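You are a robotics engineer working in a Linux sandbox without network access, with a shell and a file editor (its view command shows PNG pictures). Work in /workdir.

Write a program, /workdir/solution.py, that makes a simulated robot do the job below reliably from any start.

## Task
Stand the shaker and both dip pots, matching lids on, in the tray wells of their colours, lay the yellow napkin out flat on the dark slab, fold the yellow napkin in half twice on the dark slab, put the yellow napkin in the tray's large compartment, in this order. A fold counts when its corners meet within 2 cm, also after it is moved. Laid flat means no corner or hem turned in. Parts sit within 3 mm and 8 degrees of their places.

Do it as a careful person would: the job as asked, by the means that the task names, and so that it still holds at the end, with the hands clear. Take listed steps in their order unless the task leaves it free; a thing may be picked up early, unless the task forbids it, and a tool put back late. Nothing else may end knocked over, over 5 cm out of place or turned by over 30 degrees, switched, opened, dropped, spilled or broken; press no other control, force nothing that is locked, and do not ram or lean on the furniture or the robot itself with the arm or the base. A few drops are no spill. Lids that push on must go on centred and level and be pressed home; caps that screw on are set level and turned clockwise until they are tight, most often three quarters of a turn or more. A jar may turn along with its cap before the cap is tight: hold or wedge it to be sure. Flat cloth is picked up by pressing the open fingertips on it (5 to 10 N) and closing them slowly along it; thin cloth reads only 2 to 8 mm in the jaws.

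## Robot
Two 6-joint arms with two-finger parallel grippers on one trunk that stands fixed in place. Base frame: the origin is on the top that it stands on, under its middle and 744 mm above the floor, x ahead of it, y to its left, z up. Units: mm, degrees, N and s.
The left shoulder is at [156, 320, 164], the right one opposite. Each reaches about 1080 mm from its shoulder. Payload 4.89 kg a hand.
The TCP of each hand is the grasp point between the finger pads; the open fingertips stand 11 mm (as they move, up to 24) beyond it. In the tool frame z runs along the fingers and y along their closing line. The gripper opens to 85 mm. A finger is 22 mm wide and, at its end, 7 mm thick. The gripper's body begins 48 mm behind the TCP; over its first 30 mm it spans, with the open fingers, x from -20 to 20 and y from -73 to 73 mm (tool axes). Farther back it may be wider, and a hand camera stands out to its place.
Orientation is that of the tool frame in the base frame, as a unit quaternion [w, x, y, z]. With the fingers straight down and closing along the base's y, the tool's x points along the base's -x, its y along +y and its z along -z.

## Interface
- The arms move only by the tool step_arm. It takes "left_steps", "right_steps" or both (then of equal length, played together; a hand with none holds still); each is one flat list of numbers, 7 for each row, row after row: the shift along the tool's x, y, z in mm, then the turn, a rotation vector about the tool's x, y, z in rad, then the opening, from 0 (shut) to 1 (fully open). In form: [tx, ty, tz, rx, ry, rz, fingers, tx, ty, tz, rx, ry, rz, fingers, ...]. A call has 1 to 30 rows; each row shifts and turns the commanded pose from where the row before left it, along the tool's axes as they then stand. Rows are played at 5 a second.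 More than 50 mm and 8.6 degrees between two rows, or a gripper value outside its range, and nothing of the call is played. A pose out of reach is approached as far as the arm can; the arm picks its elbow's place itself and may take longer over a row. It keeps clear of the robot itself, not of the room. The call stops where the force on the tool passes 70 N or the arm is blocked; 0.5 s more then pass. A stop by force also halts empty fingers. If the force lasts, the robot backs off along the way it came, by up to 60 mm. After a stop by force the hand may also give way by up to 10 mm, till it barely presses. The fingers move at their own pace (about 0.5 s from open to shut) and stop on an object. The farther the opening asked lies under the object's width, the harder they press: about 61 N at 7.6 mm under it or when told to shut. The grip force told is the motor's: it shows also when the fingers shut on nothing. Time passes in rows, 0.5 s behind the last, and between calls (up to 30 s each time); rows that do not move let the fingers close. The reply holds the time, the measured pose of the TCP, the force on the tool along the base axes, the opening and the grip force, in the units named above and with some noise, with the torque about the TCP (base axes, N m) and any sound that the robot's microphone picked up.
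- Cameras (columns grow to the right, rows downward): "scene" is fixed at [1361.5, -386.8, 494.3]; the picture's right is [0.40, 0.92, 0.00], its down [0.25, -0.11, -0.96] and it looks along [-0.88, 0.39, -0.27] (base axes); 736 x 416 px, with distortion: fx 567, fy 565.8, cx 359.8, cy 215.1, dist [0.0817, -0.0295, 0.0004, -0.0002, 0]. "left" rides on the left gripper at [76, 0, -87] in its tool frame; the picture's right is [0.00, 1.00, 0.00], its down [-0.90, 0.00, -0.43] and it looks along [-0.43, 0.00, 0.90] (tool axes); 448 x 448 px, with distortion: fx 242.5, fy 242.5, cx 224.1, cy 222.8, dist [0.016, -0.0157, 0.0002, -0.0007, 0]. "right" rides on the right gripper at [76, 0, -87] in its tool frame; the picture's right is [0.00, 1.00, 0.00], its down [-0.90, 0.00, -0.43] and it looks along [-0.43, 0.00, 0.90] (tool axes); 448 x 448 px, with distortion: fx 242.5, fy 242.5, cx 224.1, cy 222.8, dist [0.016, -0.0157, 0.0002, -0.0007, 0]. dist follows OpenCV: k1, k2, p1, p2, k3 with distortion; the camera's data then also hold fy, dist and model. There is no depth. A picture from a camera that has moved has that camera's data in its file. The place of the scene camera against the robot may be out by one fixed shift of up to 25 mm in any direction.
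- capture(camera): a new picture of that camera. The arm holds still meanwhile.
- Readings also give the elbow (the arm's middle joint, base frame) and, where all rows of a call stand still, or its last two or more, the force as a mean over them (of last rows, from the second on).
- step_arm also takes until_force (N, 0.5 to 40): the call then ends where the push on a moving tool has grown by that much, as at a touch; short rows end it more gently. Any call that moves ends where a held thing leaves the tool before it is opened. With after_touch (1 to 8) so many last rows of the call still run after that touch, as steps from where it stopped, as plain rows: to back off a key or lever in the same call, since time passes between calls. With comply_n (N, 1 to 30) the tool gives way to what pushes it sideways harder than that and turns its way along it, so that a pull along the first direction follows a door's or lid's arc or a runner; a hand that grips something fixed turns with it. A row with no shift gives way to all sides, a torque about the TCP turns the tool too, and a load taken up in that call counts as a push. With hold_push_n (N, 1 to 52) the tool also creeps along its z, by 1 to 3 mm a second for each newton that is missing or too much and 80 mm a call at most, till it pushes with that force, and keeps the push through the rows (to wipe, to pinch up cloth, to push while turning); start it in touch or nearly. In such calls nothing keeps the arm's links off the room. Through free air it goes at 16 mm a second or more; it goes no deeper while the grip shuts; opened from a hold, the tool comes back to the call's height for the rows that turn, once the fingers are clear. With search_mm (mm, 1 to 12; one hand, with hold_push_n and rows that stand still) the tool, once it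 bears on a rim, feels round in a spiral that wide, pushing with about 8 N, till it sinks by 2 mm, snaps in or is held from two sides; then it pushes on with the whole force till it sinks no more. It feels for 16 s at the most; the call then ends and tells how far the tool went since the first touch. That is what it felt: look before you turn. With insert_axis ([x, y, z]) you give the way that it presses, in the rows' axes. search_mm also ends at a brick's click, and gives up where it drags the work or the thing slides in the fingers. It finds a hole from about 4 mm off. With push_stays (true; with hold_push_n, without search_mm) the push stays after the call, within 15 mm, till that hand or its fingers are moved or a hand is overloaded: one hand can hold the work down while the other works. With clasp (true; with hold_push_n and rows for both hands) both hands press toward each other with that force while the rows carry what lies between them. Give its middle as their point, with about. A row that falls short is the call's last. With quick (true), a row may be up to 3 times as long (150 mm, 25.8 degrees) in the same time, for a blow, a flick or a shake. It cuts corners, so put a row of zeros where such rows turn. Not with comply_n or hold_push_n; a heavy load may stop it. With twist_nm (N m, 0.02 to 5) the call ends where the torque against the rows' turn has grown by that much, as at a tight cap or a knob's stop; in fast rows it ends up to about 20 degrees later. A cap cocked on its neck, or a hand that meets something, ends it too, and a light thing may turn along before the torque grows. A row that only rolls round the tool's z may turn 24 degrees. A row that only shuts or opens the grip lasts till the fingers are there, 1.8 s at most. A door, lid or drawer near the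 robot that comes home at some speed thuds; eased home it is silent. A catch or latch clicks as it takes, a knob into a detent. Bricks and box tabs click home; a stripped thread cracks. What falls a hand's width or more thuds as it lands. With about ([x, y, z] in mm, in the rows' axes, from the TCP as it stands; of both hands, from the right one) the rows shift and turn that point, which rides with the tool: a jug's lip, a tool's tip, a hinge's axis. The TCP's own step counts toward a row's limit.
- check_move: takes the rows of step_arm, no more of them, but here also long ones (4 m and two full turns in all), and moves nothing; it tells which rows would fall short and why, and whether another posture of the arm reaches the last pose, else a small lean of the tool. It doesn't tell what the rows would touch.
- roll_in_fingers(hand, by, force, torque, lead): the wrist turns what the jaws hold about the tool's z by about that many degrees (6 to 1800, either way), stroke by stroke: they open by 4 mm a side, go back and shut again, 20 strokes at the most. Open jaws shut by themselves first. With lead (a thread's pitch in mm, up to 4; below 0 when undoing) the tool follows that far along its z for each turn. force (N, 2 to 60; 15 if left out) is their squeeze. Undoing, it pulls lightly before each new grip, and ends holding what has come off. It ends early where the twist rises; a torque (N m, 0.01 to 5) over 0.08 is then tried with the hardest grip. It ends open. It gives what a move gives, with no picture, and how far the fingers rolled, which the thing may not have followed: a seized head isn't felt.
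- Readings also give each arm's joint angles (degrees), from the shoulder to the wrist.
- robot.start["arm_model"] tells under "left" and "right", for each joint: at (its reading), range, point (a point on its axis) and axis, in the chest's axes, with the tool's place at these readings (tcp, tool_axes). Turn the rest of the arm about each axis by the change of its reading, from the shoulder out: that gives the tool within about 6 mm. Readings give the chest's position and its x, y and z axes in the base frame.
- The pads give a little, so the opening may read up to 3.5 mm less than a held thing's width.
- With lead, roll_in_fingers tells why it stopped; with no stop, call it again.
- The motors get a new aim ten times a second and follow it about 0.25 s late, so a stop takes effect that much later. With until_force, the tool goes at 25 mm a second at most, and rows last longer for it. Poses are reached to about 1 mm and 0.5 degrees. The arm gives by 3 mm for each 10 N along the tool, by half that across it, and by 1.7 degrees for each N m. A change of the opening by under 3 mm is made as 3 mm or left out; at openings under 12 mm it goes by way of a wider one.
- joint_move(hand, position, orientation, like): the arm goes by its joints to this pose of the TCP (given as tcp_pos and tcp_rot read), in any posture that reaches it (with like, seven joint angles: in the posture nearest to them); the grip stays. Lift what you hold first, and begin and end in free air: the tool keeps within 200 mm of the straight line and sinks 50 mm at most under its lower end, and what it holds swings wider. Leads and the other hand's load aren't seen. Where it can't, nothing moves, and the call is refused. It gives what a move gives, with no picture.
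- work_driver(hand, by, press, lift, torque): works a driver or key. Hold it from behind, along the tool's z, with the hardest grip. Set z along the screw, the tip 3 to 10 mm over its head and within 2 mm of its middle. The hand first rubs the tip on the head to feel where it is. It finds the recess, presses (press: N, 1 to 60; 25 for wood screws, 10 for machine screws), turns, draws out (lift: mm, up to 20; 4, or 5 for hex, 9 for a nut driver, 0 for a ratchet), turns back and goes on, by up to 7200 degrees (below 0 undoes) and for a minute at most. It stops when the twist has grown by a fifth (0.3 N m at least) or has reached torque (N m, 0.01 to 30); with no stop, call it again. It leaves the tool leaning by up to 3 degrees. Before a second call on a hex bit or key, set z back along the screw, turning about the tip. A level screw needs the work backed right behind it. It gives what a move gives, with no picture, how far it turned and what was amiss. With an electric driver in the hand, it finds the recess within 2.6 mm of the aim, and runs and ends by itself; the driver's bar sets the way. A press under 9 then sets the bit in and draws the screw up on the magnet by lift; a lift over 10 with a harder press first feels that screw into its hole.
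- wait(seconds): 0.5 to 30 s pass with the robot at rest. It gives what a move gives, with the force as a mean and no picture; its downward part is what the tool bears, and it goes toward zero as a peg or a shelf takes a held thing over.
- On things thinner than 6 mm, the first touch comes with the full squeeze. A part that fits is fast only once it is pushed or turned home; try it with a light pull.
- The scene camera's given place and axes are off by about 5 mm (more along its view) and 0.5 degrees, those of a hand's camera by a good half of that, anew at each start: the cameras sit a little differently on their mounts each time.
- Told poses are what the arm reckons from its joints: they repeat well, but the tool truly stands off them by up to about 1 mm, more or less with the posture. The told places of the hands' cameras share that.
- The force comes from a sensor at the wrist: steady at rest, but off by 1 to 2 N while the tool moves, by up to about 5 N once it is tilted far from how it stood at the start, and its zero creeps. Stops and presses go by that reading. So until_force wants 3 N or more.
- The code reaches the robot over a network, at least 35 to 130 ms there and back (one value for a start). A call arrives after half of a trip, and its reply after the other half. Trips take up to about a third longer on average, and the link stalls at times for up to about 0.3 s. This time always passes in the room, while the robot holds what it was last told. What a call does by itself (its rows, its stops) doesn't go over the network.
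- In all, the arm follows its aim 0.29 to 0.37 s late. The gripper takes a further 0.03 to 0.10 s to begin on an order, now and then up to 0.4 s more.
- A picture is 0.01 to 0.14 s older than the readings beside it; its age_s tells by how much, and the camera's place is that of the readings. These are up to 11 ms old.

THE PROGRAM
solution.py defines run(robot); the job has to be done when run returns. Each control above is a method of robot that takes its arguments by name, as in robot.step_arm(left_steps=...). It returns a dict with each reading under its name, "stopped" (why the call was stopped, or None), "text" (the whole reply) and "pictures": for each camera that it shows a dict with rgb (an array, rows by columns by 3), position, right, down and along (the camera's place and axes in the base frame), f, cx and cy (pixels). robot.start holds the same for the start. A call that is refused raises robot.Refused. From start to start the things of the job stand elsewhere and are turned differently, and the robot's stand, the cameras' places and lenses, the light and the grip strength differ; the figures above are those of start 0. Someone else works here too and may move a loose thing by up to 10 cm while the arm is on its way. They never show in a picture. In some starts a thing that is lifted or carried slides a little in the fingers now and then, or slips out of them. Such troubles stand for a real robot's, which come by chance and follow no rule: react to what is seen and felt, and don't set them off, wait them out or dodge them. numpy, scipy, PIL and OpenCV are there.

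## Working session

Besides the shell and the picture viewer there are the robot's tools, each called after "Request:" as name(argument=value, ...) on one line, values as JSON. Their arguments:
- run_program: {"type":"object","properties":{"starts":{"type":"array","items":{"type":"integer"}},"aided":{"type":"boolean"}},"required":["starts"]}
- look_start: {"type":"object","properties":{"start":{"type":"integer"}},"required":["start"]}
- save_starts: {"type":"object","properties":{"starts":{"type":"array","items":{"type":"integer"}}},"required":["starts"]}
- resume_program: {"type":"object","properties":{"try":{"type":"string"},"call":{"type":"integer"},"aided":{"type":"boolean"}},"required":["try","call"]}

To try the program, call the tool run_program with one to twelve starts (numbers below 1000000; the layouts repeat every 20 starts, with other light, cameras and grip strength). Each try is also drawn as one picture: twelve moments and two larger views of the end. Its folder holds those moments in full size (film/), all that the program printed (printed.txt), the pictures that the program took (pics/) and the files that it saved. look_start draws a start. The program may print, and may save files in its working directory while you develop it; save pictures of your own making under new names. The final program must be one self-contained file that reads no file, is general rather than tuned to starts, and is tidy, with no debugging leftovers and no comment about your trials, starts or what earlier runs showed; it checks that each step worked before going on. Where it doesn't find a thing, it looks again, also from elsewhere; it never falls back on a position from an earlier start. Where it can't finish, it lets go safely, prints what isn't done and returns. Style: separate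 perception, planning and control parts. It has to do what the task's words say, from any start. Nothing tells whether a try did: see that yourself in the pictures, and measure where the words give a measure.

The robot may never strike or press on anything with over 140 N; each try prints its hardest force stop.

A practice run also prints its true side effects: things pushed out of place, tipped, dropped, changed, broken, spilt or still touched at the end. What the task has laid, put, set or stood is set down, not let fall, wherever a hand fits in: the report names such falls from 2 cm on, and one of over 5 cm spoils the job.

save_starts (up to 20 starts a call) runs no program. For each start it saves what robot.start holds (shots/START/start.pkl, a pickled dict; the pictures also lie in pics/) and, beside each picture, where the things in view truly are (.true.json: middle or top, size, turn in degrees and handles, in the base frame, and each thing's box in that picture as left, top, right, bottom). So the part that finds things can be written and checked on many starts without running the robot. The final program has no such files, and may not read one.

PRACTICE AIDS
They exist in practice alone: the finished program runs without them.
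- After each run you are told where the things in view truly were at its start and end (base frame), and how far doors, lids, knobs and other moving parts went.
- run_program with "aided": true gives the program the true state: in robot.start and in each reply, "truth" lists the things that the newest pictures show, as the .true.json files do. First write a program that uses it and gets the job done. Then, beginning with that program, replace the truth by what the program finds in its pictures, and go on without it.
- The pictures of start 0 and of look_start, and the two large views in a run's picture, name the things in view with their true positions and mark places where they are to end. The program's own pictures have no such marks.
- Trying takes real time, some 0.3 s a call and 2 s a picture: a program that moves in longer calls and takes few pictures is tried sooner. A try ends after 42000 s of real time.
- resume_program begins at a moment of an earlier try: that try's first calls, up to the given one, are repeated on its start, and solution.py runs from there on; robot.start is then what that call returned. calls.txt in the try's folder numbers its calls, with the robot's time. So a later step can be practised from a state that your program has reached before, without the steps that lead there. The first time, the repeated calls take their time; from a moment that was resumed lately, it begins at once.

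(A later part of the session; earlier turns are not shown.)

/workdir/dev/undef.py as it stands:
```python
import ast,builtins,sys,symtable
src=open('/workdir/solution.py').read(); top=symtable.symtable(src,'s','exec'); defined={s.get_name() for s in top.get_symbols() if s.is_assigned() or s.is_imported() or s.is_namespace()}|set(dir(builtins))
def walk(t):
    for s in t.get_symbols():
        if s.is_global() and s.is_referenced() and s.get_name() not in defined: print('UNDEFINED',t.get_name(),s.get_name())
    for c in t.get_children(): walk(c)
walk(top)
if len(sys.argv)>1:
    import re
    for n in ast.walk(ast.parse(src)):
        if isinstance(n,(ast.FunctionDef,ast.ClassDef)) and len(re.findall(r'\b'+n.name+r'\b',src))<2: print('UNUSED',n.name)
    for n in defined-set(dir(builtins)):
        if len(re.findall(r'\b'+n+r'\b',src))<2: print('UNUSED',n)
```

Request:
run_program(starts=[2720,2701,2724,2706,2729,2710,2731,2713,2734,2715,2737,2718], aided=true)

```text
start 2720: the program ran to its end; ended at 1231 s after 594 calls; force stops 0; side effects: none; picture: runs/041_start2720/film.png
truly, at the start (base frame, mm): bamboo tasting tray middle [371.0, 497.0, 5.0], turned -59.0 degrees; salsa pot middle [-82.0, -144.0, 16.0], turned 50.0 degrees; salsa pot lid middle [80.0, -99.0, 8.0], turned -134.0 degrees; guacamole pot middle [105.0, -299.0, 16.0], turned -128.0 degrees; guacamole pot lid middle [194.0, -242.0, 8.0], turned -53.0 degrees; pepper shaker middle [-87.0, 60.0, 24.0], turned -142.0 degrees; yellow napkin middle [242.0, 128.0, 1.0], its own corners [[304.0, 209.0, -3.0], [441.0, 174.0, -4.0], [328.0, 133.0, -2.0], [105.0, 13.0, -3.0]], 43% lying open; dark slab top [222.0, 125.0, -4.0], turned -122.0 degrees; tray's large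 compartment top [335.0, 476.0, 1.0], turned -59.0 degrees
truly, at the end (base frame, mm): bamboo tasting tray middle [372.0, 499.0, 5.0], turned -59.0 degrees; salsa pot middle [431.0, 619.0, 21.0], turned -1.0 degrees; salsa pot lid middle [430.0, 619.0, 47.0], turned -99.0 degrees; guacamole pot middle [506.0, 494.0, 21.0], turned 81.0 degrees; guacamole pot lid middle [506.0, 492.0, 47.0], turned 85.0 degrees; pepper shaker middle [467.0, 556.0, 30.0], turned 127.0 degrees; yellow napkin middle [279.0, 146.0, -4.0], its own corners [[504.0, 199.0, -4.0], [234.0, 367.0, -4.0], [59.0, 93.0, -4.0], [344.0, -72.0, -3.0]], 98% lying open; dark slab top [222.0, 125.0, -4.0], turned -122.0 degrees; tray's large compartment top [336.0, 477.0, 1.0], turned -59.0 degrees

start 2701: the program ran to its end; ended at 2014 s after 904 calls; force stops 0; side effects: tt guacamole lid broken; picture: runs/041_start2701/film.png
truly, at the start (base frame, mm): bamboo tasting tray middle [312.0, 471.0, 7.0], turned -170.0 degrees; salsa pot middle [359.0, -258.0, 18.0], turned -30.0 degrees; salsa pot lid middle [431.0, -149.0, 10.0], turned -138.0 degrees; guacamole pot middle [449.0, -336.0, 18.0], turned 132.0 degrees; guacamole pot lid middle [229.0, -128.0, 10.0], turned 9.0 degrees; pepper shaker middle [188.0, -247.0, 27.0], turned 53.0 degrees; yellow napkin middle [213.0, 129.0, 2.0], its own corners [[220.0, 231.0, -2.0], [353.0, 276.0, -3.0], [281.0, 181.0, 0.0], [160.0, -44.0, -3.0]], 43% lying open; dark slab top [284.0, 98.0, -3.0], turned -92.0 degrees; tray's large compartment top [304.0, 514.0, 3.0], turned -170.0 degrees
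truly, at the end (base frame, mm): bamboo tasting tray middle [312.0, 467.0, 7.0], turned -170.0 degrees; salsa pot middle [405.0, 367.0, 24.0], turned 119.0 degrees; salsa pot lid middle [405.0, 367.0, 51.0], turned -28.0 degrees; guacamole pot middle [257.0, 339.0, 24.0], turned 40.0 degrees; pepper shaker middle [332.0, 354.0, 32.0], turned -6.0 degrees; yellow napkin middle [296.0, 74.0, 4.0], its own corners [[455.0, 217.0, 6.0], [396.0, -83.0, 13.0], [114.0, -22.0, 26.0], [215.0, 144.0, -3.0]], 73% lying open; dark slab top [284.0, 98.0, -3.0], turned -92.0 degrees; tray's large compartment top [304.0, 511.0, 3.0], turned -170.0 degrees

start 2724: the program ran to its end; ended at 1108 s after 513 calls; force stops 0; side effects: none; picture: runs/041_start2724/film.png
truly, at the start (base frame, mm): bamboo tasting tray middle [379.0, 457.0, 5.0], turned 152.0 degrees; salsa pot middle [67.0, -159.0, 17.0], turned -101.0 degrees; salsa pot lid middle [173.0, -348.0, 9.0], turned -137.0 degrees; guacamole pot middle [434.0, -200.0, 17.0], turned -57.0 degrees; guacamole pot lid middle [344.0, -374.0, 9.0], turned 150.0 degrees; pepper shaker middle [221.0, -188.0, 26.0], turned -128.0 degrees; yellow napkin middle [263.0, 79.0, 1.0], its own corners [[279.0, 180.0, -4.0], [415.0, 213.0, -4.0], [336.0, 127.0, -2.0], [199.0, -89.0, -4.0]], 43% lying open; dark slab top [307.0, 65.0, -5.0], turned -96.0 degrees; tray's large compartment top [400.0, 498.0, 1.0], turned 152.0 degrees
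truly, at the end (base frame, mm): bamboo tasting tray middle [379.0, 457.0, 5.0], turned 152.0 degrees; salsa pot middle [394.0, 313.0, 23.0], turned 157.0 degrees; salsa pot lid middle [394.0, 311.0, 51.0], turned 152.0 degrees; guacamole pot middle [253.0, 386.0, 23.0], turned -128.0 degrees; guacamole pot lid middle [252.0, 386.0, 51.0], turned 96.0 degrees; pepper shaker middle [323.0, 349.0, 32.0], turned -172.0 degrees; yellow napkin middle [407.0, 502.0, 5.0], its own corners [[514.0, 533.0, 4.0], [509.0, 530.0, 12.0], [510.0, 529.0, 2.0], [512.0, 529.0, 3.0]], 26% lying open; dark slab top [307.0, 65.0, -5.0], turned -96.0 degrees; tray's large compartment top [400.0, 498.0, 1.0], turned 152.0 degrees

start 2706: the program ran to its end; ended at 2157 s after 875 calls; force stops 0; side effects: none; picture: runs/041_start2706/film.png
truly, at the start (base frame, mm): bamboo tasting tray middle [334.0, 441.0, -1.0], turned 90.0 degrees; salsa pot middle [436.0, -158.0, 10.0], turned 157.0 degrees; salsa pot lid middle [182.0, -325.0, 3.0], turned -112.0 degrees; guacamole pot middle [258.0, -238.0, 10.0], turned -60.0 degrees; guacamole pot lid middle [206.0, -137.0, 3.0], turned 31.0 degrees; pepper shaker middle [453.0, -391.0, 18.0], turned 62.0 degrees; yellow napkin middle [376.0, 109.0, -4.0], its own corners [[390.0, 211.0, -9.0], [526.0, 248.0, -9.0], [449.0, 157.0, -7.0], [314.0, -60.0, -8.0]], 43% lying open; dark slab top [340.0, 89.0, -10.0], turned -96.0 degrees; tray's large compartment top [375.0, 441.0, -4.0], turned 90.0 degrees
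truly, at the end (base frame, mm): bamboo tasting tray middle [335.0, 441.0, -1.0], turned 90.0 degrees; salsa pot middle [226.0, 370.0, 15.0], turned 78.0 degrees; salsa pot lid middle [225.0, 370.0, 41.0], turned 167.0 degrees; guacamole pot middle [226.0, 512.0, 15.0], turned 101.0 degrees; guacamole pot lid middle [372.0, 348.0, 9.0], turned -82.0 degrees; pepper shaker middle [226.0, 441.0, 24.0], turned -134.0 degrees; yellow napkin middle [372.0, 449.0, 0.0], its own corners [[447.0, 376.0, -4.0], [448.0, 371.0, 3.0], [447.0, 377.0, 2.0], [443.0, 371.0, 4.0]], 26% lying open; dark slab top [340.0, 89.0, -10.0], turned -96.0 degrees; tray's large compartment top [376.0, 440.0, -4.0], turned 90.0 degrees

start 2729: the program ran to its end; ended at 1339 s after 600 calls; force stops 0; side effects: none; picture: runs/041_start2729/film.png
truly, at the start (base frame, mm): bamboo tasting tray middle [323.0, 432.0, 1.0], turned -102.0 degrees; salsa pot middle [409.0, -265.0, 12.0], turned -143.0 degrees; salsa pot lid middle [322.0, -407.0, 4.0], turned 134.0 degrees; guacamole pot middle [431.0, -389.0, 12.0], turned 157.0 degrees; guacamole pot lid middle [156.0, -314.0, 4.0], turned 41.0 degrees; pepper shaker middle [313.0, -288.0, 21.0], turned 127.0 degrees; yellow napkin middle [323.0, 13.0, -4.0], its own corners [[328.0, 116.0, -9.0], [461.0, 163.0, -9.0], [391.0, 68.0, -7.0], [277.0, -161.0, -8.0]], 43% lying open; dark slab top [313.0, 25.0, -10.0], turned -96.0 degrees; tray's large compartment top [278.0, 441.0, -3.0], turned -102.0 degrees
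truly, at the end (base frame, mm): bamboo tasting tray middle [323.0, 432.0, 1.0], turned -102.0 degrees; salsa pot middle [456.0, 484.0, 18.0], turned 166.0 degrees; salsa pot lid middle [456.0, 483.0, 46.0], turned 24.0 degrees; guacamole pot middle [424.0, 330.0, 18.0], turned 147.0 degrees; guacamole pot lid middle [423.0, 330.0, 46.0], turned -69.0 degrees; pepper shaker middle [440.0, 406.0, 27.0], turned -123.0 degrees; yellow napkin middle [288.0, 433.0, -1.0], its own corners [[337.0, 341.0, -3.0], [342.0, 336.0, 2.0], [345.0, 339.0, 1.0], [340.0, 339.0, 3.0]], 26% lying open; dark slab top [313.0, 25.0, -10.0], turned -96.0 degrees; tray's large compartment top [278.0, 441.0, -3.0], turned -102.0 degrees

start 2710: the program ran to its end; ended at 1420 s after 632 calls; force stops 0; side effects: none; picture: runs/041_start2710/film.png
truly, at the start (base frame, mm): bamboo tasting tray middle [306.0, 363.0, 6.0], turned -110.0 degrees; salsa pot middle [396.0, -259.0, 17.0], turned 119.0 degrees; salsa pot lid middle [184.0, -294.0, 10.0], turned 80.0 degrees; guacamole pot middle [274.0, -501.0, 17.0], turned -17.0 degrees; guacamole pot lid middle [94.0, -301.0, 10.0], turned 21.0 degrees; pepper shaker middle [197.0, -217.0, 25.0], turned -144.0 degrees; yellow napkin middle [241.0, 12.0, 2.0], its own corners [[254.0, 113.0, -2.0], [391.0, 150.0, -3.0], [313.0, 59.0, 0.0], [179.0, -157.0, -2.0]], 43% lying open; dark slab top [268.0, 3.0, -3.0], turned -99.0 degrees; tray's large compartment top [266.0, 377.0, 3.0], turned -110.0 degrees
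truly, at the end (base frame, mm): bamboo tasting tray middle [306.0, 363.0, 6.0], turned -110.0 degrees; salsa pot middle [435.0, 393.0, 23.0], turned -101.0 degrees; salsa pot lid middle [435.0, 394.0, 49.0], turned -140.0 degrees; guacamole pot middle [384.0, 255.0, 23.0], turned -57.0 degrees; guacamole pot lid middle [385.0, 254.0, 49.0], turned -129.0 degrees; pepper shaker middle [409.0, 324.0, 31.0], turned 113.0 degrees; yellow napkin middle [257.0, 393.0, 7.0], its own corners [[167.0, 328.0, 3.0], [172.0, 335.0, 10.0], [171.0, 340.0, 5.0], [173.0, 336.0, 4.0]], 24% lying open; dark slab top [268.0, 3.0, -3.0], turned -99.0 degrees; tray's large compartment top [266.0, 377.0, 3.0], turned -110.0 degrees

start 2731: the program ran to its end; ended at 1283 s after 581 calls; force stops 0; side effects: none; picture: runs/041_start2731/film.png
truly, at the start (base frame, mm): bamboo tasting tray middle [334.0, 465.0, 5.0], turned 174.0 degrees; salsa pot middle [438.0, -195.0, 16.0], turned 172.0 degrees; salsa pot lid middle [189.0, -321.0, 9.0], turned 140.0 degrees; guacamole pot middle [287.0, -283.0, 16.0], turned 73.0 degrees; guacamole pot lid middle [249.0, -433.0, 9.0], turned 157.0 degrees; pepper shaker middle [76.0, -198.0, 25.0], turned 138.0 degrees; yellow napkin middle [251.0, 64.0, 1.0], its own corners [[278.0, 162.0, -3.0], [419.0, 180.0, -4.0], [329.0, 101.0, -2.0], [168.0, -95.0, -3.0]], 43% lying open; tray's large compartment top [339.0, 507.0, 1.0], turned 174.0 degrees
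truly, at the end (base frame, mm): bamboo tasting tray middle [335.0, 464.0, 5.0], turned 174.0 degrees; salsa pot middle [396.0, 342.0, 22.0], turned -40.0 degrees; salsa pot lid middle [396.0, 341.0, 48.0], turned 90.0 degrees; guacamole pot middle [248.0, 359.0, 22.0], turned -59.0 degrees; guacamole pot lid middle [247.0, 359.0, 48.0], turned 97.0 degrees; pepper shaker middle [323.0, 351.0, 30.0], turned 153.0 degrees; yellow napkin middle [346.0, 510.0, 5.0], its own corners [[435.0, 562.0, 3.0], [430.0, 584.0, 2.0], [431.0, 576.0, 7.0], [435.0, 565.0, 2.0]], 26% lying open; dark slab top [282.0, 66.0, -5.0], turned -95.0 degrees; tray's large compartment top [339.0, 507.0, 1.0], turned 174.0 degrees

start 2713: the program ran to its end; ended at 1575 s after 762 calls; force stops 0; side effects: none; picture: runs/041_start2713/film.png
truly, at the start (base frame, mm): bamboo tasting tray middle [364.0, 396.0, 8.0], turned -101.0 degrees; salsa pot middle [449.0, -210.0, 19.0], turned -144.0 degrees; salsa pot lid middle [438.0, -312.0, 12.0], turned 104.0 degrees; guacamole pot middle [206.0, -325.0, 19.0], turned 92.0 degrees; guacamole pot lid middle [337.0, -356.0, 12.0], turned 180.0 degrees; pepper shaker middle [298.0, -212.0, 28.0], turned -28.0 degrees; yellow napkin middle [279.0, 48.0, 4.0], its own corners [[284.0, 149.0, 0.0], [417.0, 197.0, -1.0], [347.0, 100.0, 1.0], [229.0, -126.0, 0.0]], 43% lying open; dark slab top [303.0, 20.0, -1.0], turned -93.0 degrees; tray's large compartment top [321.0, 404.0, 4.0], turned -101.0 degrees
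truly, at the end (base frame, mm): bamboo tasting tray middle [364.0, 396.0, 8.0], turned -101.0 degrees; salsa pot middle [492.0, 448.0, 25.0], turned -26.0 degrees; salsa pot lid middle [491.0, 446.0, 52.0], turned -121.0 degrees; guacamole pot middle [463.0, 300.0, 25.0], turned -128.0 degrees; guacamole pot lid middle [463.0, 298.0, 56.0], turned -54.0 degrees; pepper shaker middle [477.0, 373.0, 34.0], turned 112.0 degrees; yellow napkin middle [329.0, 404.0, 7.0], its own corners [[414.0, 470.0, 6.0], [414.0, 471.0, 5.0], [414.0, 469.0, 13.0], [420.0, 468.0, 11.0]], 26% lying open; dark slab top [303.0, 20.0, -1.0], turned -93.0 degrees; tray's large compartment top [321.0, 405.0, 4.0], turned -101.0 degrees

start 2734: the program ran to its end; ended at 1599 s after 714 calls; force stops 0; side effects: tt shaker broken; picture: runs/041_start2734/film.png
truly, at the start (base frame, mm): bamboo tasting tray middle [341.0, 461.0, 9.0], turned -35.0 degrees; salsa pot middle [297.0, -421.0, 19.0], turned -149.0 degrees; salsa pot lid middle [479.0, -225.0, 12.0], turned 147.0 degrees; guacamole pot middle [411.0, -441.0, 19.0], turned 160.0 degrees; guacamole pot lid middle [418.0, -335.0, 12.0], turned -110.0 degrees; pepper shaker middle [95.0, -279.0, 27.0], turned -41.0 degrees; yellow napkin middle [295.0, 32.0, 5.0], its own corners [[286.0, 133.0, 1.0], [412.0, 199.0, 0.0], [356.0, 94.0, 2.0], [270.0, -146.0, 1.0]], 44% lying open; dark slab top [331.0, 31.0, -1.0], turned -96.0 degrees; tray's large compartment top [316.0, 428.0, 5.0], turned -35.0 degrees
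truly, at the end (base frame, mm): bamboo tasting tray middle [340.0, 462.0, 9.0], turned -35.0 degrees; salsa pot middle [297.0, -421.0, 19.0], turned -149.0 degrees; salsa pot lid middle [479.0, -225.0, 12.0], turned 147.0 degrees; guacamole pot middle [411.0, -441.0, 19.0], turned 160.0 degrees; guacamole pot lid middle [418.0, -335.0, 12.0], turned -110.0 degrees; yellow napkin middle [317.0, 441.0, 11.0], its own corners [[422.0, 442.0, 6.0], [420.0, 448.0, 6.0], [421.0, 448.0, 7.0], [417.0, 447.0, 8.0]], 22% lying open; dark slab top [331.0, 31.0, -1.0], turned -96.0 degrees; tray's large compartment top [316.0, 428.0, 5.0], turned -35.0 degrees

start 2715: the program ran to its end; ended at 1754 s after 813 calls; force stops 0; side effects: none; picture: runs/041_start2715/film.png
truly, at the start (base frame, mm): bamboo tasting tray middle [295.0, 412.0, 1.0], turned -156.0 degrees; salsa pot middle [394.0, -447.0, 12.0], turned 70.0 degrees; salsa pot lid middle [495.0, -461.0, 4.0], turned 96.0 degrees; guacamole pot middle [476.0, -316.0, 12.0], turned -3.0 degrees; guacamole pot lid middle [375.0, -297.0, 4.0], turned 92.0 degrees; pepper shaker middle [245.0, -348.0, 21.0], turned 85.0 degrees; yellow napkin middle [327.0, -14.0, -4.0], its own corners [[315.0, 87.0, -9.0], [439.0, 156.0, -9.0], [386.0, 49.0, -7.0], [308.0, -193.0, -8.0]], 44% lying open; dark slab top [302.0, -7.0, -10.0], turned -84.0 degrees; tray's large compartment top [277.0, 454.0, -4.0], turned -156.0 degrees
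truly, at the end (base frame, mm): bamboo tasting tray middle [294.0, 413.0, 1.0], turned -156.0 degrees; salsa pot middle [415.0, 334.0, 18.0], turned -21.0 degrees; salsa pot lid middle [416.0, 334.0, 46.0], turned 106.0 degrees; guacamole pot middle [270.0, 271.0, 18.0], turned -163.0 degrees; guacamole pot lid middle [261.0, 251.0, 54.0], turned 8.0 degrees; pepper shaker middle [342.0, 302.0, 27.0], turned 140.0 degrees; yellow napkin middle [271.0, 443.0, 1.0], its own corners [[226.0, 352.0, -1.0], [227.0, 347.0, 4.0], [231.0, 343.0, 3.0], [222.0, 351.0, 8.0]], 26% lying open; dark slab top [302.0, -7.0, -10.0], turned -84.0 degrees; tray's large compartment top [275.0, 455.0, -4.0], turned -156.0 degrees

start 2737: the program ran to its end; ended at 1331 s after 608 calls; force stops 0; side effects: none; picture: runs/041_start2737/film.png
truly, at the start (base frame, mm): bamboo tasting tray middle [309.0, 522.0, 10.0], turned -163.0 degrees; salsa pot middle [453.0, -132.0, 22.0], turned 13.0 degrees; salsa pot lid middle [322.0, -253.0, 14.0], turned -34.0 degrees; guacamole pot middle [422.0, -266.0, 22.0], turned 103.0 degrees; guacamole pot lid middle [316.0, -126.0, 14.0], turned -119.0 degrees; pepper shaker middle [215.0, -125.0, 32.0], turned 0.0 degrees; yellow napkin middle [300.0, 144.0, 5.0], its own corners [[304.0, 246.0, 1.0], [436.0, 295.0, 0.0], [368.0, 197.0, 2.0], [252.0, -30.0, 1.0]], 43% lying open; dark slab top [324.0, 117.0, 0.0], turned -93.0 degrees; tray's large compartment top [295.0, 567.0, 6.0], turned -163.0 degrees
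truly, at the end (base frame, mm): bamboo tasting tray middle [310.0, 522.0, 10.0], turned -163.0 degrees; salsa pot middle [426.0, 428.0, 29.0], turned 93.0 degrees; salsa pot lid middle [427.0, 428.0, 58.0], turned -5.0 degrees; guacamole pot middle [269.0, 379.0, 29.0], turned 23.0 degrees; guacamole pot lid middle [270.0, 379.0, 58.0], turned 11.0 degrees; pepper shaker middle [347.0, 404.0, 38.0], turned 138.0 degrees; yellow napkin middle [295.0, 574.0, 12.0], its own corners [[358.0, 663.0, 7.0], [355.0, 664.0, 11.0], [347.0, 662.0, 10.0], [351.0, 659.0, 12.0]], 25% lying open; dark slab top [324.0, 117.0, 0.0], turned -93.0 degrees; tray's large compartment top [296.0, 568.0, 6.0], turned -163.0 degrees

start 2718: the program ran to its end; ended at 1703 s after 719 calls; force stops 0; side effects: none; picture: runs/041_start2718/film.png
truly, at the start (base frame, mm): bamboo tasting tray middle [356.0, 391.0, 1.0], turned 94.0 degrees; salsa pot middle [228.0, -448.0, 11.0], turned 121.0 degrees; salsa pot lid middle [183.0, -323.0, 4.0], turned 97.0 degrees; guacamole pot middle [460.0, -287.0, 11.0], turned 51.0 degrees; guacamole pot lid middle [235.0, -241.0, 4.0], turned 2.0 degrees; pepper shaker middle [342.0, -363.0, 20.0], turned -177.0 degrees; yellow napkin middle [294.0, 39.0, -4.0], its own corners [[299.0, 141.0, -8.0], [431.0, 189.0, -9.0], [362.0, 92.0, -7.0], [245.0, -135.0, -8.0]], 43% lying open; dark slab top [318.0, 12.0, -9.0], turned -93.0 degrees; tray's large compartment top [400.0, 395.0, -3.0], turned 94.0 degrees
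truly, at the end (base frame, mm): bamboo tasting tray middle [356.0, 391.0, 1.0], turned 94.0 degrees; salsa pot middle [228.0, -448.0, 11.0], turned 121.0 degrees; salsa pot lid middle [183.0, -323.0, 4.0], turned 97.0 degrees; guacamole pot middle [460.0, -287.0, 11.0], turned 51.0 degrees; guacamole pot lid middle [235.0, -241.0, 4.0], turned 2.0 degrees; pepper shaker middle [342.0, -363.0, 20.0], turned -177.0 degrees; yellow napkin middle [405.0, 398.0, 1.0], its own corners [[482.0, 329.0, -3.0], [483.0, 322.0, 4.0], [486.0, 326.0, 3.0], [475.0, 322.0, 6.0]], 25% lying open; dark slab top [318.0, 12.0, -9.0], turned -93.0 degrees; tray's large compartment top [400.0, 395.0, -3.0], turned 94.0 degrees
```

```bash
cd /workdir; ls; ls runs | tail -15; wc -l src/*; cat dev/fin.sh; cat dev/rg.sh
```

```text
__pycache__
dev
pics
runs
shots
solution.py
src
start0
040_start2670
040_start2674
040_start2679
041_start2701
041_start2706
041_start2710
041_start2713
041_start2715
041_start2718
041_start2720
041_start2724
041_start2729
041_start2731
041_start2734
041_start2737
   150 src/00_head.py
   178 src/10_view.py
   302 src/15_things.py
    75 src/17_strays.py
   126 src/20_napkin.py
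    95 src/30_kin.py
   206 src/40_plan.py
   432 src/45_drape.py
   204 src/50_control.py
   129 src/52_draping.py
   151 src/55_eyes.py
   166 src/60_rigid.py
   129 src/70_folding.py
    25 src/90_run.py
  2368 total
#!/bin/bash
cd /workdir; cat src/*.py > solution.py; python3 -m py_compile solution.py; python3 dev/undef.py x; wc solution.py
grep -E "^(${2:-RIGID|grey|red|green|napkin|put|nudge|CAL})" /workdir/runs/$1_*/log.txt | sed "s/.*_start//; s/.log.txt//; s/put ('\(...\)[a-z]*', '\(.\)[a-z]*') \(.\)[a-z]* /\1\2 \3/; s/ False//; s/ True/ T/; s/nudge/n/" | cut -c1-130 | awk -F: '{if($1!=p){printf "\n%s:",$1;p=$1}; $1=""; printf "%s |",$0}' | cut -c1-${3:-900}; echo
```

```bash
cd /workdir; for d in runs/041_*; do echo "== $d"; grep LAB $d/log.txt | cut -c1-160 | head -24; done 2>/dev/null | head -150
```

```text
== runs/041_start2701
== runs/041_start2706
LAB True B25 C25 E25 F25 A25 B25 C24 E25 F24 A24 B24 C24 E24 F24 A24 B24 C24 E24 F24 A24
== runs/041_start2710
LAB False A23 B23 C23 E23 F23 A22 B22 C22 E22 F23 A22 B22 C22 E22 F22 A22 B22 C22 E22 F22
== runs/041_start2713
LAB False E24 F25 A24 B25 C24 E24 F25 A24 B24 C24 E24 F25 A24 B24 C24 E24 F24 A25 B24 C25
== runs/041_start2715
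LAB False A23 B23 C23 E23 F23 A23 B23 C23 E23 F23 A23 B23 C23 E23 F23 A23 B23 C23 E23 F23
== runs/041_start2718
LAB False E24 F24 A24 B24 C24 E24 F24 A24 B24 C24 E24 F24 A24 B24 C24 E24 F24 A24 B24 C24
== runs/041_start2720
== runs/041_start2724
LAB False F25 A25 B25 C25 E25 F25 A25 B25 C25 E25 F25 A25 B25 C25 E25 F25 A25 B25 C25 E25
== runs/041_start2729
LAB False F25 A25 B24 C24 E25 F24 A25 B24 C24 E24 F24 A25 B25 C25 E25 F25 A25 B25 C25 E24
== runs/041_start2731
LAB False B25 C25 E25 F25 A25 B24 C24 E24 F24 A24 B24 C24 E24 F24 A24 B24 C24 E24 F24 A24
== runs/041_start2734
LAB False F21 A21 B21 C21 E21 F21 A21 B21 C21 E21 F21 A21 B21 C21 E21 F21 A21 B21 C21 E21
== runs/041_start2737
LAB False C23 E24 F24 A24 B23 C23 E24 F24 A24 B24 C24 E24 F24 A24 B24 C24 E24 F24 A24 B24
```

```bash
cd /workdir; cat dev/e48.py; cat dev/drop.py; cat src/70_folding.py src/90_run.py
```

```text
class VA(TightStow): pass
class VB(Stow): pass
class VC(Stow): BRUSH,DIP,DRAG=80,24,10
class VE(Stow):
    def laying(s):
        L=Stow.laying(s); return [np.add(L[0],[0,0,20,0,0,0,0]),*L[2:]]
class VF(Stow): BRUSH,DIP,DRAG=125,45,14
class D48(LabDraping):
    def watch(s,m):
        a=s.arms; P=a.planner; (h,hold),=m.holds.items(); o=OTHER[h]; work=arm_joints(h,m.poses([*m.carrying()[-1:],*m.laying(),*m.leaving(),*m.rising()],hold)); L=arm_shape(h,work)[1]; end=arm_shape(h,work[-4])[1]
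        for tilt,dist in itertools.product((47,-12,60,-25,70),(400,500,600)):
            rots=np.array([tool_rot(y,tilt) for y in range(0,360,15)]); lens=m.lay.centre-dist*rots@turn([0,1,0],-17)@UP; Q=arm_joints(o,Pose(lens-rots@CAMERA_MOUNT,rots)); ok=P.room(o,Q,travelling=True)>5
            for q,l in sorted(zip(Q[ok],lens[ok]),key=lambda x:P.effort(x[0],a.joints(o))):
                own=arm_shape(o,q)[1]; ray=capsules([(l,m.lay.centre-at_height(50*heading(m.lay.yaw),0),25)])
                if mutual_room(L,own).min()>30 and gap(ray,end)>0 and gap(ray,part(own,ARM))>0 and gap(ray,TRUNK)>0 and gap(own,capsules([(p[:3],p[:3]-100*UP,110) for p in np.array([m.carrying()[-1],*m.laying()])]))>0 and a._swing(o,q): return o
        return h
    def carry(s,m):
        if type(m) is not Stow: return LabDraping.carry(s,m)
        if not s.scoop(m): return False
        a=s.arms; s.follow(m.stations(m.carrying()),30); cam=s.watch(m); V=[VA,VB,VC,VE,VF]; hang=m.grasp.hang; k=startno(); out=[]
        for i in range(20):
            v=V[(i+k)%5](*m); lay=v.stations(v.laying()); s.follow(v.stations(v.carrying()[-1:]),30); s.follow(lay[:1]*4+lay,v.PACE); a.picture(cam)
            t=a.robot.truth['yellow napkin']; n=type(v).__name__[1]; print('tag',a.robot.npic,'lab',n,t['lies_open']); out.append('%s%d'%(n,100*t['lies_open']+.5))
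            if s.empty(m): break
            if i<19: peel=(.95,1.2)[(i+1)//5%2]; s.follow(v.stations([v.over_end(-peel*25,25,lean=v.leans[0]),v.over_end(-peel*hang,hang,lean=v.leans[0]),v.over_end(-hang,hang+100,lean=v.leans[0])]),30)
        print('LAB',cam in m.holds,*out); return True
class F48(LabFolding):
    LOOKS=13
    def after(s,was,st,nap):
        if s.n>s.LOOKS or s.draping.rec.get('kind') in('Stow','TightStow') and s.draping.rec.get('held'): raise Stop
def main(robot):
    eyes=prepare(robot); k=startno()//20%12
    if not MOCK:
        del eyes.THINGS; Dropping.SKIP=[('green','pot'),('red','pot'),('red','lid'),('green','lid')][:4-k%2]; Dropping.TRIES=6; Dropping.ON_TRAY=.9
        print('left',Dropping(eyes).run()); report_rigid(robot)
    F=F48(eyes,D48)
    try: print('left',F.run())
    except Stop: pass
NM={('grey','shaker'):'pepper shaker',('red','pot'):'salsa pot',('green','pot'):'guacamole pot',('red','lid'):'salsa pot lid',('green','lid'):'guacamole pot lid'}
class Dropping(Setting):
    TRIES=14; ON_TRAY=.75; HIGH=0; SKIP=()
    def __init__(s,eyes):
        Setting.__init__(s,eyes); s.dropped=set(); s.rng=np.random.default_rng(startno()); move=s.arms.move; stock=eyes.take_stock; s.way=None
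        def mv(*st,**k):
            way,s.way=s.way,None
            if way is None: return move(*st,**k)
            h=next(iter(st[0])); on=[i for i,p in enumerate(way) if i and s.site.on_tray(p.pos)]; i=s.rng.choice(on if on and s.rng.random()<s.ON_TRAY else range(1,len(way)))
            p=shifted(between(way[i-1],way[i],s.rng.random()),s.HIGH*UP); move(*st[:i-1],{h:p},{h:(shifted(p,.7*(way[i].pos-way[i-1].pos)),s.arms.width(h)+8)},**k); raise Trouble('let fall')
        def st():
            stock(); T=s.arms.robot.truth
            for k in s.dropped-set(s.site.seated):
                t=T[NM[k]]; f=s.site.things.get(k); c=s.site.tray.compartment
                print('DROP',*k,'cap',s.arms.robot.npic,'tilt',t['tilt'],'z',round(t['centre'][2]-s.site.level-SHAPES[k[1]].height*s.site.tray.scale/2),'at',np.round((t['centre']-c.centre)@c.axes())[:2],'found',f and (round(float(np.linalg.norm(f.middle()-t['centre'])),1),round(np.degrees(np.arccos(f.axis[2])))),'astray'*(k in s.site.astray))
        s.arms.move=mv; eyes.take_stock=st
    def take(s,hand,thing,rot,way=()):
        t=Setting.take(s,hand,thing,rot,way)
        if not way: print('put TURN',hand,round(np.degrees(np.arctan2(rot[2,0],-rot[2,2]))))
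        if t.key not in s.dropped and t.key not in s.SKIP: s.dropped.add(t.key); s.way=way
        return t


# ======================================================================================
# The job: the napkin
# ======================================================================================

class Folding:
    """Lays the napkin out flat, folds it twice and puts it into the tray."""

    CRUMPLED, FLAT, HALVED, QUARTERED, STOWED = range(5)
    STEPS = ("napkin laid out flat", "napkin folded once", "napkin folded twice", "napkin in the tray")
    MOVES, WAYS = 30, 5

    def __init__(self, eyes):
        self.eyes, self.arms, self.site = eyes, eyes.arms, eyes.site
        self.draping = Draping(eyes.arms)
        self.stage, self.missed = self.CRUMPLED, False
        self.side, self.widest = 1.54 * self.site.slab.half, 0.0
        self.place, self.reach = self.site.slab.centre, 225
        self.creases, self.tip, self.flattenings = [], 0.0, 0

    def run(self):
        """Returns the steps that are not done."""
        for moves_left in range(self.MOVES, -1, -1):
            try:
                napkin = self.inspect()
                if self.stage == self.STOWED or not moves_left:
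                    break
                self.advance(napkin)
            except Trouble as trouble:
                print("Trouble: %s." % trouble)
                self.arms.let_go()
                self.arms.planner.unreached.clear()
        return self.STEPS[self.stage:]

    def inspect(self):
        """Sees how far the napkin has got. A step back is believed only after a second look."""
        if self.stage == self.QUARTERED:
            self.eyes.check_tray()
        for wider in (1.0, 1.2):
            napkin = self.eyes.see_napkin(self.place, wider * self.reach)
            if self.judge(napkin) >= self.stage:
                break
        if self.judge(napkin) > self.stage == self.CRUMPLED:
            self.side = 1.016 * np.sqrt(napkin.area)
        self.stage = self.judge(napkin)
        self.creases = [*self.creases, self.site.slab.yaw][:np.clip(self.stage - self.FLAT, 0, 2)]
        return napkin

    def judge(self, napkin):
        _, _, *sides = napkin.box(0)
        short, long = np.sort(sides) / self.side
        neat = napkin.area > 0.885 * np.prod(sides) and short > 0.46
        if short > 0.9 and (neat if self.stage >= self.FLAT else self.laid_out(napkin)):
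            return self.FLAT
        if self.stage >= self.FLAT and neat and short < 0.55 and long > 0.92:
            return self.HALVED
        if self.stage >= self.HALVED and neat and long < 0.56:
            return self.STOWED if self.site.tray.compartment.beyond(napkin.outline).max() < 4 else self.QUARTERED
        return self.CRUMPLED

    def laid_out(self, napkin):
        """Whether the napkin lies flat on the slab. The more often it has been laid out, the wider the limits."""
        on_slab = self.site.slab.beyond(napkin.outline).max() < 14 * np.clip(self.flattenings, 1, 3)
        return on_slab and napkin.is_flat(max(self.flattenings / 3, 1))

    def sheets(self, napkin):
        """The napkin's rectangle, for each side by which it can be scooped up next."""
        if self.stage == self.FLAT:
            return [Sheet.of(napkin, self.site.slab.yaw, self.side)]
        if self.stage == self.HALVED:
            return [Sheet.of(napkin, self.creases[0] - 90 * crease, self.side, 1, crease) for crease in (1, -1)]
        return [Sheet.of(napkin, self.creases[0] + 180, self.side, 2, np.sign(wrap(self.creases[0] - self.creases[1])))]

    def moves(self, napkin):
        """The moves that would bring the napkin on, the best first; None for each that can't be made."""
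        planner, slab, compartment = ClothPlanner(self.eyes.planner), self.site.slab, self.site.tray.compartment
        outside = planner.part_at_brink(napkin, self.side)
        if self.stage == self.CRUMPLED:
            step, sheets = planner.flattening, [Sheet(*hem) for hem in napkin.hems(slab.yaw, self.side)]
            ready = [outside] if outside.width > 0.75 * self.side else []
        else:
            step, sheets = planner.stowing if self.stage == self.QUARTERED else planner.folding, self.sheets(napkin)
            ready = filter(planner.sticks_out, sheets)
        if not self.missed:
            yield from map(step, ready)
        if outside.width > 0.4 * self.side:
            yield planner.drawing(napkin, napkin.centre - 55 * heading(slab.yaw))
        if self.stage == self.QUARTERED and compartment.beyond(napkin.centre) < 0:
            yield planner.drawing(napkin, compartment.centre)
        else:
            yield planner.sliding(sheets, step)
        if self.stage == self.CRUMPLED and napkin.area > min(1.04 * self.widest, 0.7 * self.side ** 2):
            yield planner.spreading(napkin, self.side)
            if span(napkin.centre, slab.centre) > 45:
                yield planner.drawing(napkin, slab.centre)
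        yield planner.trailing(napkin, self.side, self.tip)

    def advance(self, napkin):
        """Makes the next move, by the first way that the arms can go."""
        for _ in range(self.WAYS):
            move = first(self.moves(napkin))
            if move is None:
                break
            try:
                self.missed = not self.draping.run(move, self.note)
            except NoWay:
                continue
            if isinstance(move, Trail):
                self.widest, self.tip = 0.0, self.tip + 90 * self.missed
            elif isinstance(move, Spread):
                self.widest = max(self.widest, napkin.area)
            return
        raise Trouble("the arms don't reach it")

    def note(self, move):
        """Keeps track of where the napkin lies after a move, which ways its creases face, and where its loosest tip is."""
        self.place = move.lay.centre
        if isinstance(move, Slide):
            self.creases = [crease + wrap(move.lay.yaw - move.grasp.yaw) for crease in self.creases]
        elif isinstance(move, Turnover):
            self.creases = [*self.creases, self.site.slab.yaw]
        elif isinstance(move, Stow):
            self.creases = [move.lay.yaw + np.sign(move.grasp.lean) * (crease - self.site.slab.yaw) for crease in self.creases]
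        else:
            self.creases = []
            self.flattenings += isinstance(move, Flatten)
        self.tip = bearing(-heading(self.creases).sum(-1)) if self.creases else move.lay.yaw + 180
        self.reach = (225, 200, 140)[len(self.creases)]


# ======================================================================================
# The job
# ======================================================================================

def get_bearings(eyes):
    """Returns whether the table has been found and measured."""
    for _ in range(3):
        try:
            eyes.find_bearings()
            return True
        except Trouble as trouble:
            print("Trouble: %s." % trouble)
            eyes.arms.let_go()
    return False


def run(robot):
    """Does the job's steps in their order, as far as they work out, and prints those that aren't done."""
    eyes = Eyes(Arms(robot, Planner(Site())))
    setting = Setting(eyes)
    unfolded = Folding(eyes).run() if get_bearings(eyes) and setting.run() else Folding.STEPS
    undone = [*("%s %s in its place" % key for key in setting.undone()), *unfolded]
    print("Not done: %s." % "; ".join(undone) if undone else "Done.")
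```

```bash
cd /workdir; cut -c1-220 runs/041_start2718/log.txt | head -40; echo; cut -c1-200 runs/041_start2720/log.txt | grep -v "^put\|^nudge" | tail -40
```

```text
  #1 t2.3 step R [364.4, -55.8, 414.2] F[0.0, 0.1, 0.4] w85.1 g0  
  #2 cap001 right
  #3 t4.7 step R [340.3, -27.0, 295.0] F[-0.6, -0.1, 0.5] w85.1 g0  
  #4 cap002 right
  #5 t6.7 step R [440.6, -98.9, 279.7] F[-0.8, 0.2, 1.3] w85.1 g0  
  #6 cap003 right
  #7 t10.5 step R [339.5, 46.6, 294.7] F[0.1, 0.3, 0.1] w85.1 g0  
  #8 cap004 right
  #9 t14.1 step R [310.3, 9.8, 229.4] F[-0.5, -0.3, 0.1] w85.1 g0  
  #10 cap005 right
  #11 t20.0 step R [519.0, 104.7, 174.5] F[-0.6, 0.0, 0.4] w85.1 g0  
  #12 cap006 right
  #13 t22.4 step R [517.7, -137.5, 173.4] F[-0.2, 0.4, 0.6] w85.1 g0  
  #14 cap007 right
  #15 t25.4 step L [340.2, 46.4, 294.3] F[0.0, 1.2, -0.7] w85.1 g0  
  #16 cap008 left
  #17 t27.4 step L [441.1, 119.5, 280.7] F[-1.6, 1.0, -0.6] w85.1 g0  
  #18 cap009 left
  #19 t31.1 step L [339.7, -25.9, 294.8] F[1.4, 0.4, 0.1] w85.1 g0  
  #20 cap010 left
  #21 t34.7 step L [310.3, 10.1, 229.3] F[0.5, 0.5, 0.2] w85.1 g0  
  #22 cap011 left
  #23 t38.6 step L [519.2, 105.4, 174.9] F[-0.5, -0.1, -0.2] w85.1 g0  
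  #24 cap012 left
  #25 t41.2 step R [547.0, -286.1, 414.9] F[0.2, -0.1, -0.2] w85.1 g0  
  #26 t43.8 step L [515.5, -121.6, 174.2] F[-0.6, 1.6, 0.2] w85.1 g0  
  #27 cap013 left
  #28 t48.5 step L [393.1, 411.2, 385.0] F[0.2, 0.1, -0.4] w85.1 g0  
  #29 cap014 left
  #30 t50.3 step L [440.0, 286.3, 366.3] F[0.4, 0.9, -0.3] w85.1 g0  
  #31 t54.2 step R [143.9, 124.2, 385.7] F[-0.7, 0.0, 0.8] w85.1 g0  
  #32 cap015 right
  #33 t57.0 step R [395.6, -79.4, 386.1] F[-0.1, 0.4, 0.1] w85.1 g0  
  #34 cap016 right
  #35 t59.8 step R [130.3, -272.7, 386.7] F[-0.1, 0.3, -0.1] w85.1 g0  
  #36 cap017 right
  #37 t62.2 step R [366.1, -368.6, 385.6] F[-0.5, 1.1, 0.4] w85.1 g0  
  #38 cap018 right
  #39 t65.7 step L [284.6, 363.7, 175.5] F[-0.9, 0.5, -0.1] w85.1 g0  
  #40 cap019 left

  #561 t1178.8 wait L [448.3, 195.6, 21.8] F[0.4, 0.5, 3.8] w10.0 g0 m3.8 R [318.0, -21.1, 21.6] F[0.7, 0.4, 1.3] w10.0 g0 m1.3  
  #562 t1179.7 step L [448.3, 195.6, 21.7] F[0.7, 0.4, 3.9] w10.0 g0 R [318.1, -21.0, 21.5] F[0.4, -0.1, 4.6] w10.0 g0  
  #563 t1180.8 wait L [448.3, 195.6, 21.8] F[0.5, 0.4, 3.7] w10.0 g0 m3.7 R [318.1, -21.0, 21.5] F[-0.1, -0.3, 4.0] w10.0 g0 m5.8  
  #564 t1181.7 step L [448.4, 195.5, 21.7] F[-0.5, 0.8, 6.3] w10.0 g1 R [318.2, -21.0, 21.4] F[-0.7, -0.8, 6.8] w10.0 g0  
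  #565 t1182.8 wait L [448.4, 195.5, 21.7] F[-0.4, 0.7, 6.1] w10.0 g0 m6.3 R [318.2, -20.9, 21.4] F[-0.7, -1.2, 9.0] w10.0 g0 m5.8  
  #566 t1186.2 step L [494.6, 166.4, 21.6] F[-0.8, 1.0, 5.9] w10.0 g0 R [362.5, -48.1, 21.3] F[-0.9, 1.3, 5.8] w10.4 g0  
  #567 cap102 left
tag 102 wdsm
  #568 t1188.4 step L [494.6, 164.8, 162.0] F[0.6, 0.6, 0.1] w10.0 g0 R [363.6, -49.1, 162.5] F[0.8, 0.3, -0.7] w10.4 g0  
  #569 t1189.9 step L [494.6, 164.8, 162.1] F[0.3, 0.5, -0.1] w85.1 g0 R [363.7, -49.1, 162.4] F[0.8, 0.1, -0.7] w85.1 g0  
  #570 t1192.3 step L [441.0, 285.7, 364.4] F[0.5, 0.5, -0.2] w85.1 g0  
  #571 t1196.3 step R [268.0, 136.1, 425.2] F[0.7, -0.2, -0.4] w85.1 g0  
  #572 cap103 right
tag 103 sm
> sm open 0.96 top 12 D [313, 319, 324, 329] vis [320, 316, 305, 327] [2, 3, 4, 6] 318
  #573 t1200.5 step R [570.8, -144.1, 497.7] F[0.5, 0.6, 0.1] w85.1 g0  
  #574 t1204.4 step L [228.3, 177.0, 158.5] F[-0.8, 0.9, -0.4] w85.1 g0  
  #576 t1206.6 step L [228.2, 175.4, 20.0] F[-0.5, 1.2, -0.2] w64.0 g0  
  #577 t1207.7 wait L [228.1, 175.4, 20.2] F[-0.5, 1.3, -0.4] w64.0 g0 m-0.2 R [570.8, -143.9, 497.6] F[0.3, 0.7, 0.0] w85.1 g0 m0.0  
  #578 t1208.6 step L [228.3, 175.7, 18.4] F[-0.7, 1.0, -0.3] w64.0 g0  
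  #579 t1209.7 wait L [228.4, 175.7, 18.4] F[-0.7, 1.2, -0.3] w64.0 g0 m-0.1 R [570.8, -143.9, 497.6] F[0.5, 0.8, 0.0] w85.1 g0 m0.0  
  #580 t1210.6 step L [228.4, 175.7, 17.2] F[-0.7, 1.0, 0.0] w64.0 g0  
  #581 t1211.7 wait L [228.5, 175.7, 17.3] F[-0.6, 1.2, -0.2] w64.0 g0 m-0.1 R [570.8, -143.9, 497.6] F[0.4, 0.7, -0.1] w85.1 g0 m-0.0  
  #582 t1212.7 step L [228.5, 175.7, 16.9] F[-1.3, 1.2, 3.6] w64.4 g0  
  #583 t1213.7 wait L [228.5, 175.7, 16.9] F[-1.1, 1.2, 3.3] w64.4 g0 m3.4 R [570.8, -143.9, 497.6] F[0.3, 0.7, 0.0] w85.1 g0 m-0.0  
  #584 t1214.7 step L [228.6, 175.7, 16.7] F[-1.7, 1.9, 6.2] w64.4 g1  
  #585 t1215.8 wait L [228.6, 175.7, 16.7] F[-1.8, 1.9, 6.6] w64.4 g1 m6.6 R [570.8, -143.9, 497.7] F[0.6, 0.6, 0.0] w85.1 g0 m-0.0  
  #586 t1216.7 step L [228.7, 175.7, 16.7] F[-1.9, 2.6, 10.1] w64.8 g3  
  #587 t1217.8 wait L [228.7, 175.6, 16.7] F[-2.1, 2.3, 9.9] w64.8 g3 m10.0 R [570.8, -143.9, 497.7] F[0.4, 0.6, -0.2] w85.1 g0 m-0.0  
  #588 t1221.1 step L [183.0, 205.0, 16.6] F[0.8, 0.6, 6.0] w64.4 g2  
  #589 cap104 left
tag 104 wdsm
  #590 t1223.3 step L [180.2, 205.2, 158.9] F[-0.6, 0.9, -0.4] w64.0 g0  
  #591 t1224.7 step L [180.1, 205.2, 158.8] F[-0.6, 1.0, -0.4] w85.1 g0  
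  #592 t1227.4 step L [441.4, 284.9, 364.6] F[0.4, 0.3, -0.2] w85.1 g0  
  #593 t1230.8 step R [221.8, 180.8, 426.1] F[0.6, -0.5, 0.0] w85.1 g0  
  #594 cap105 right
tag 105 sm
> sm open 0.98 top 5 D [314, 318, 325, 329] vis [319, 318, 305, 324] [2, 3, 0, 6] 318
real 1704
```

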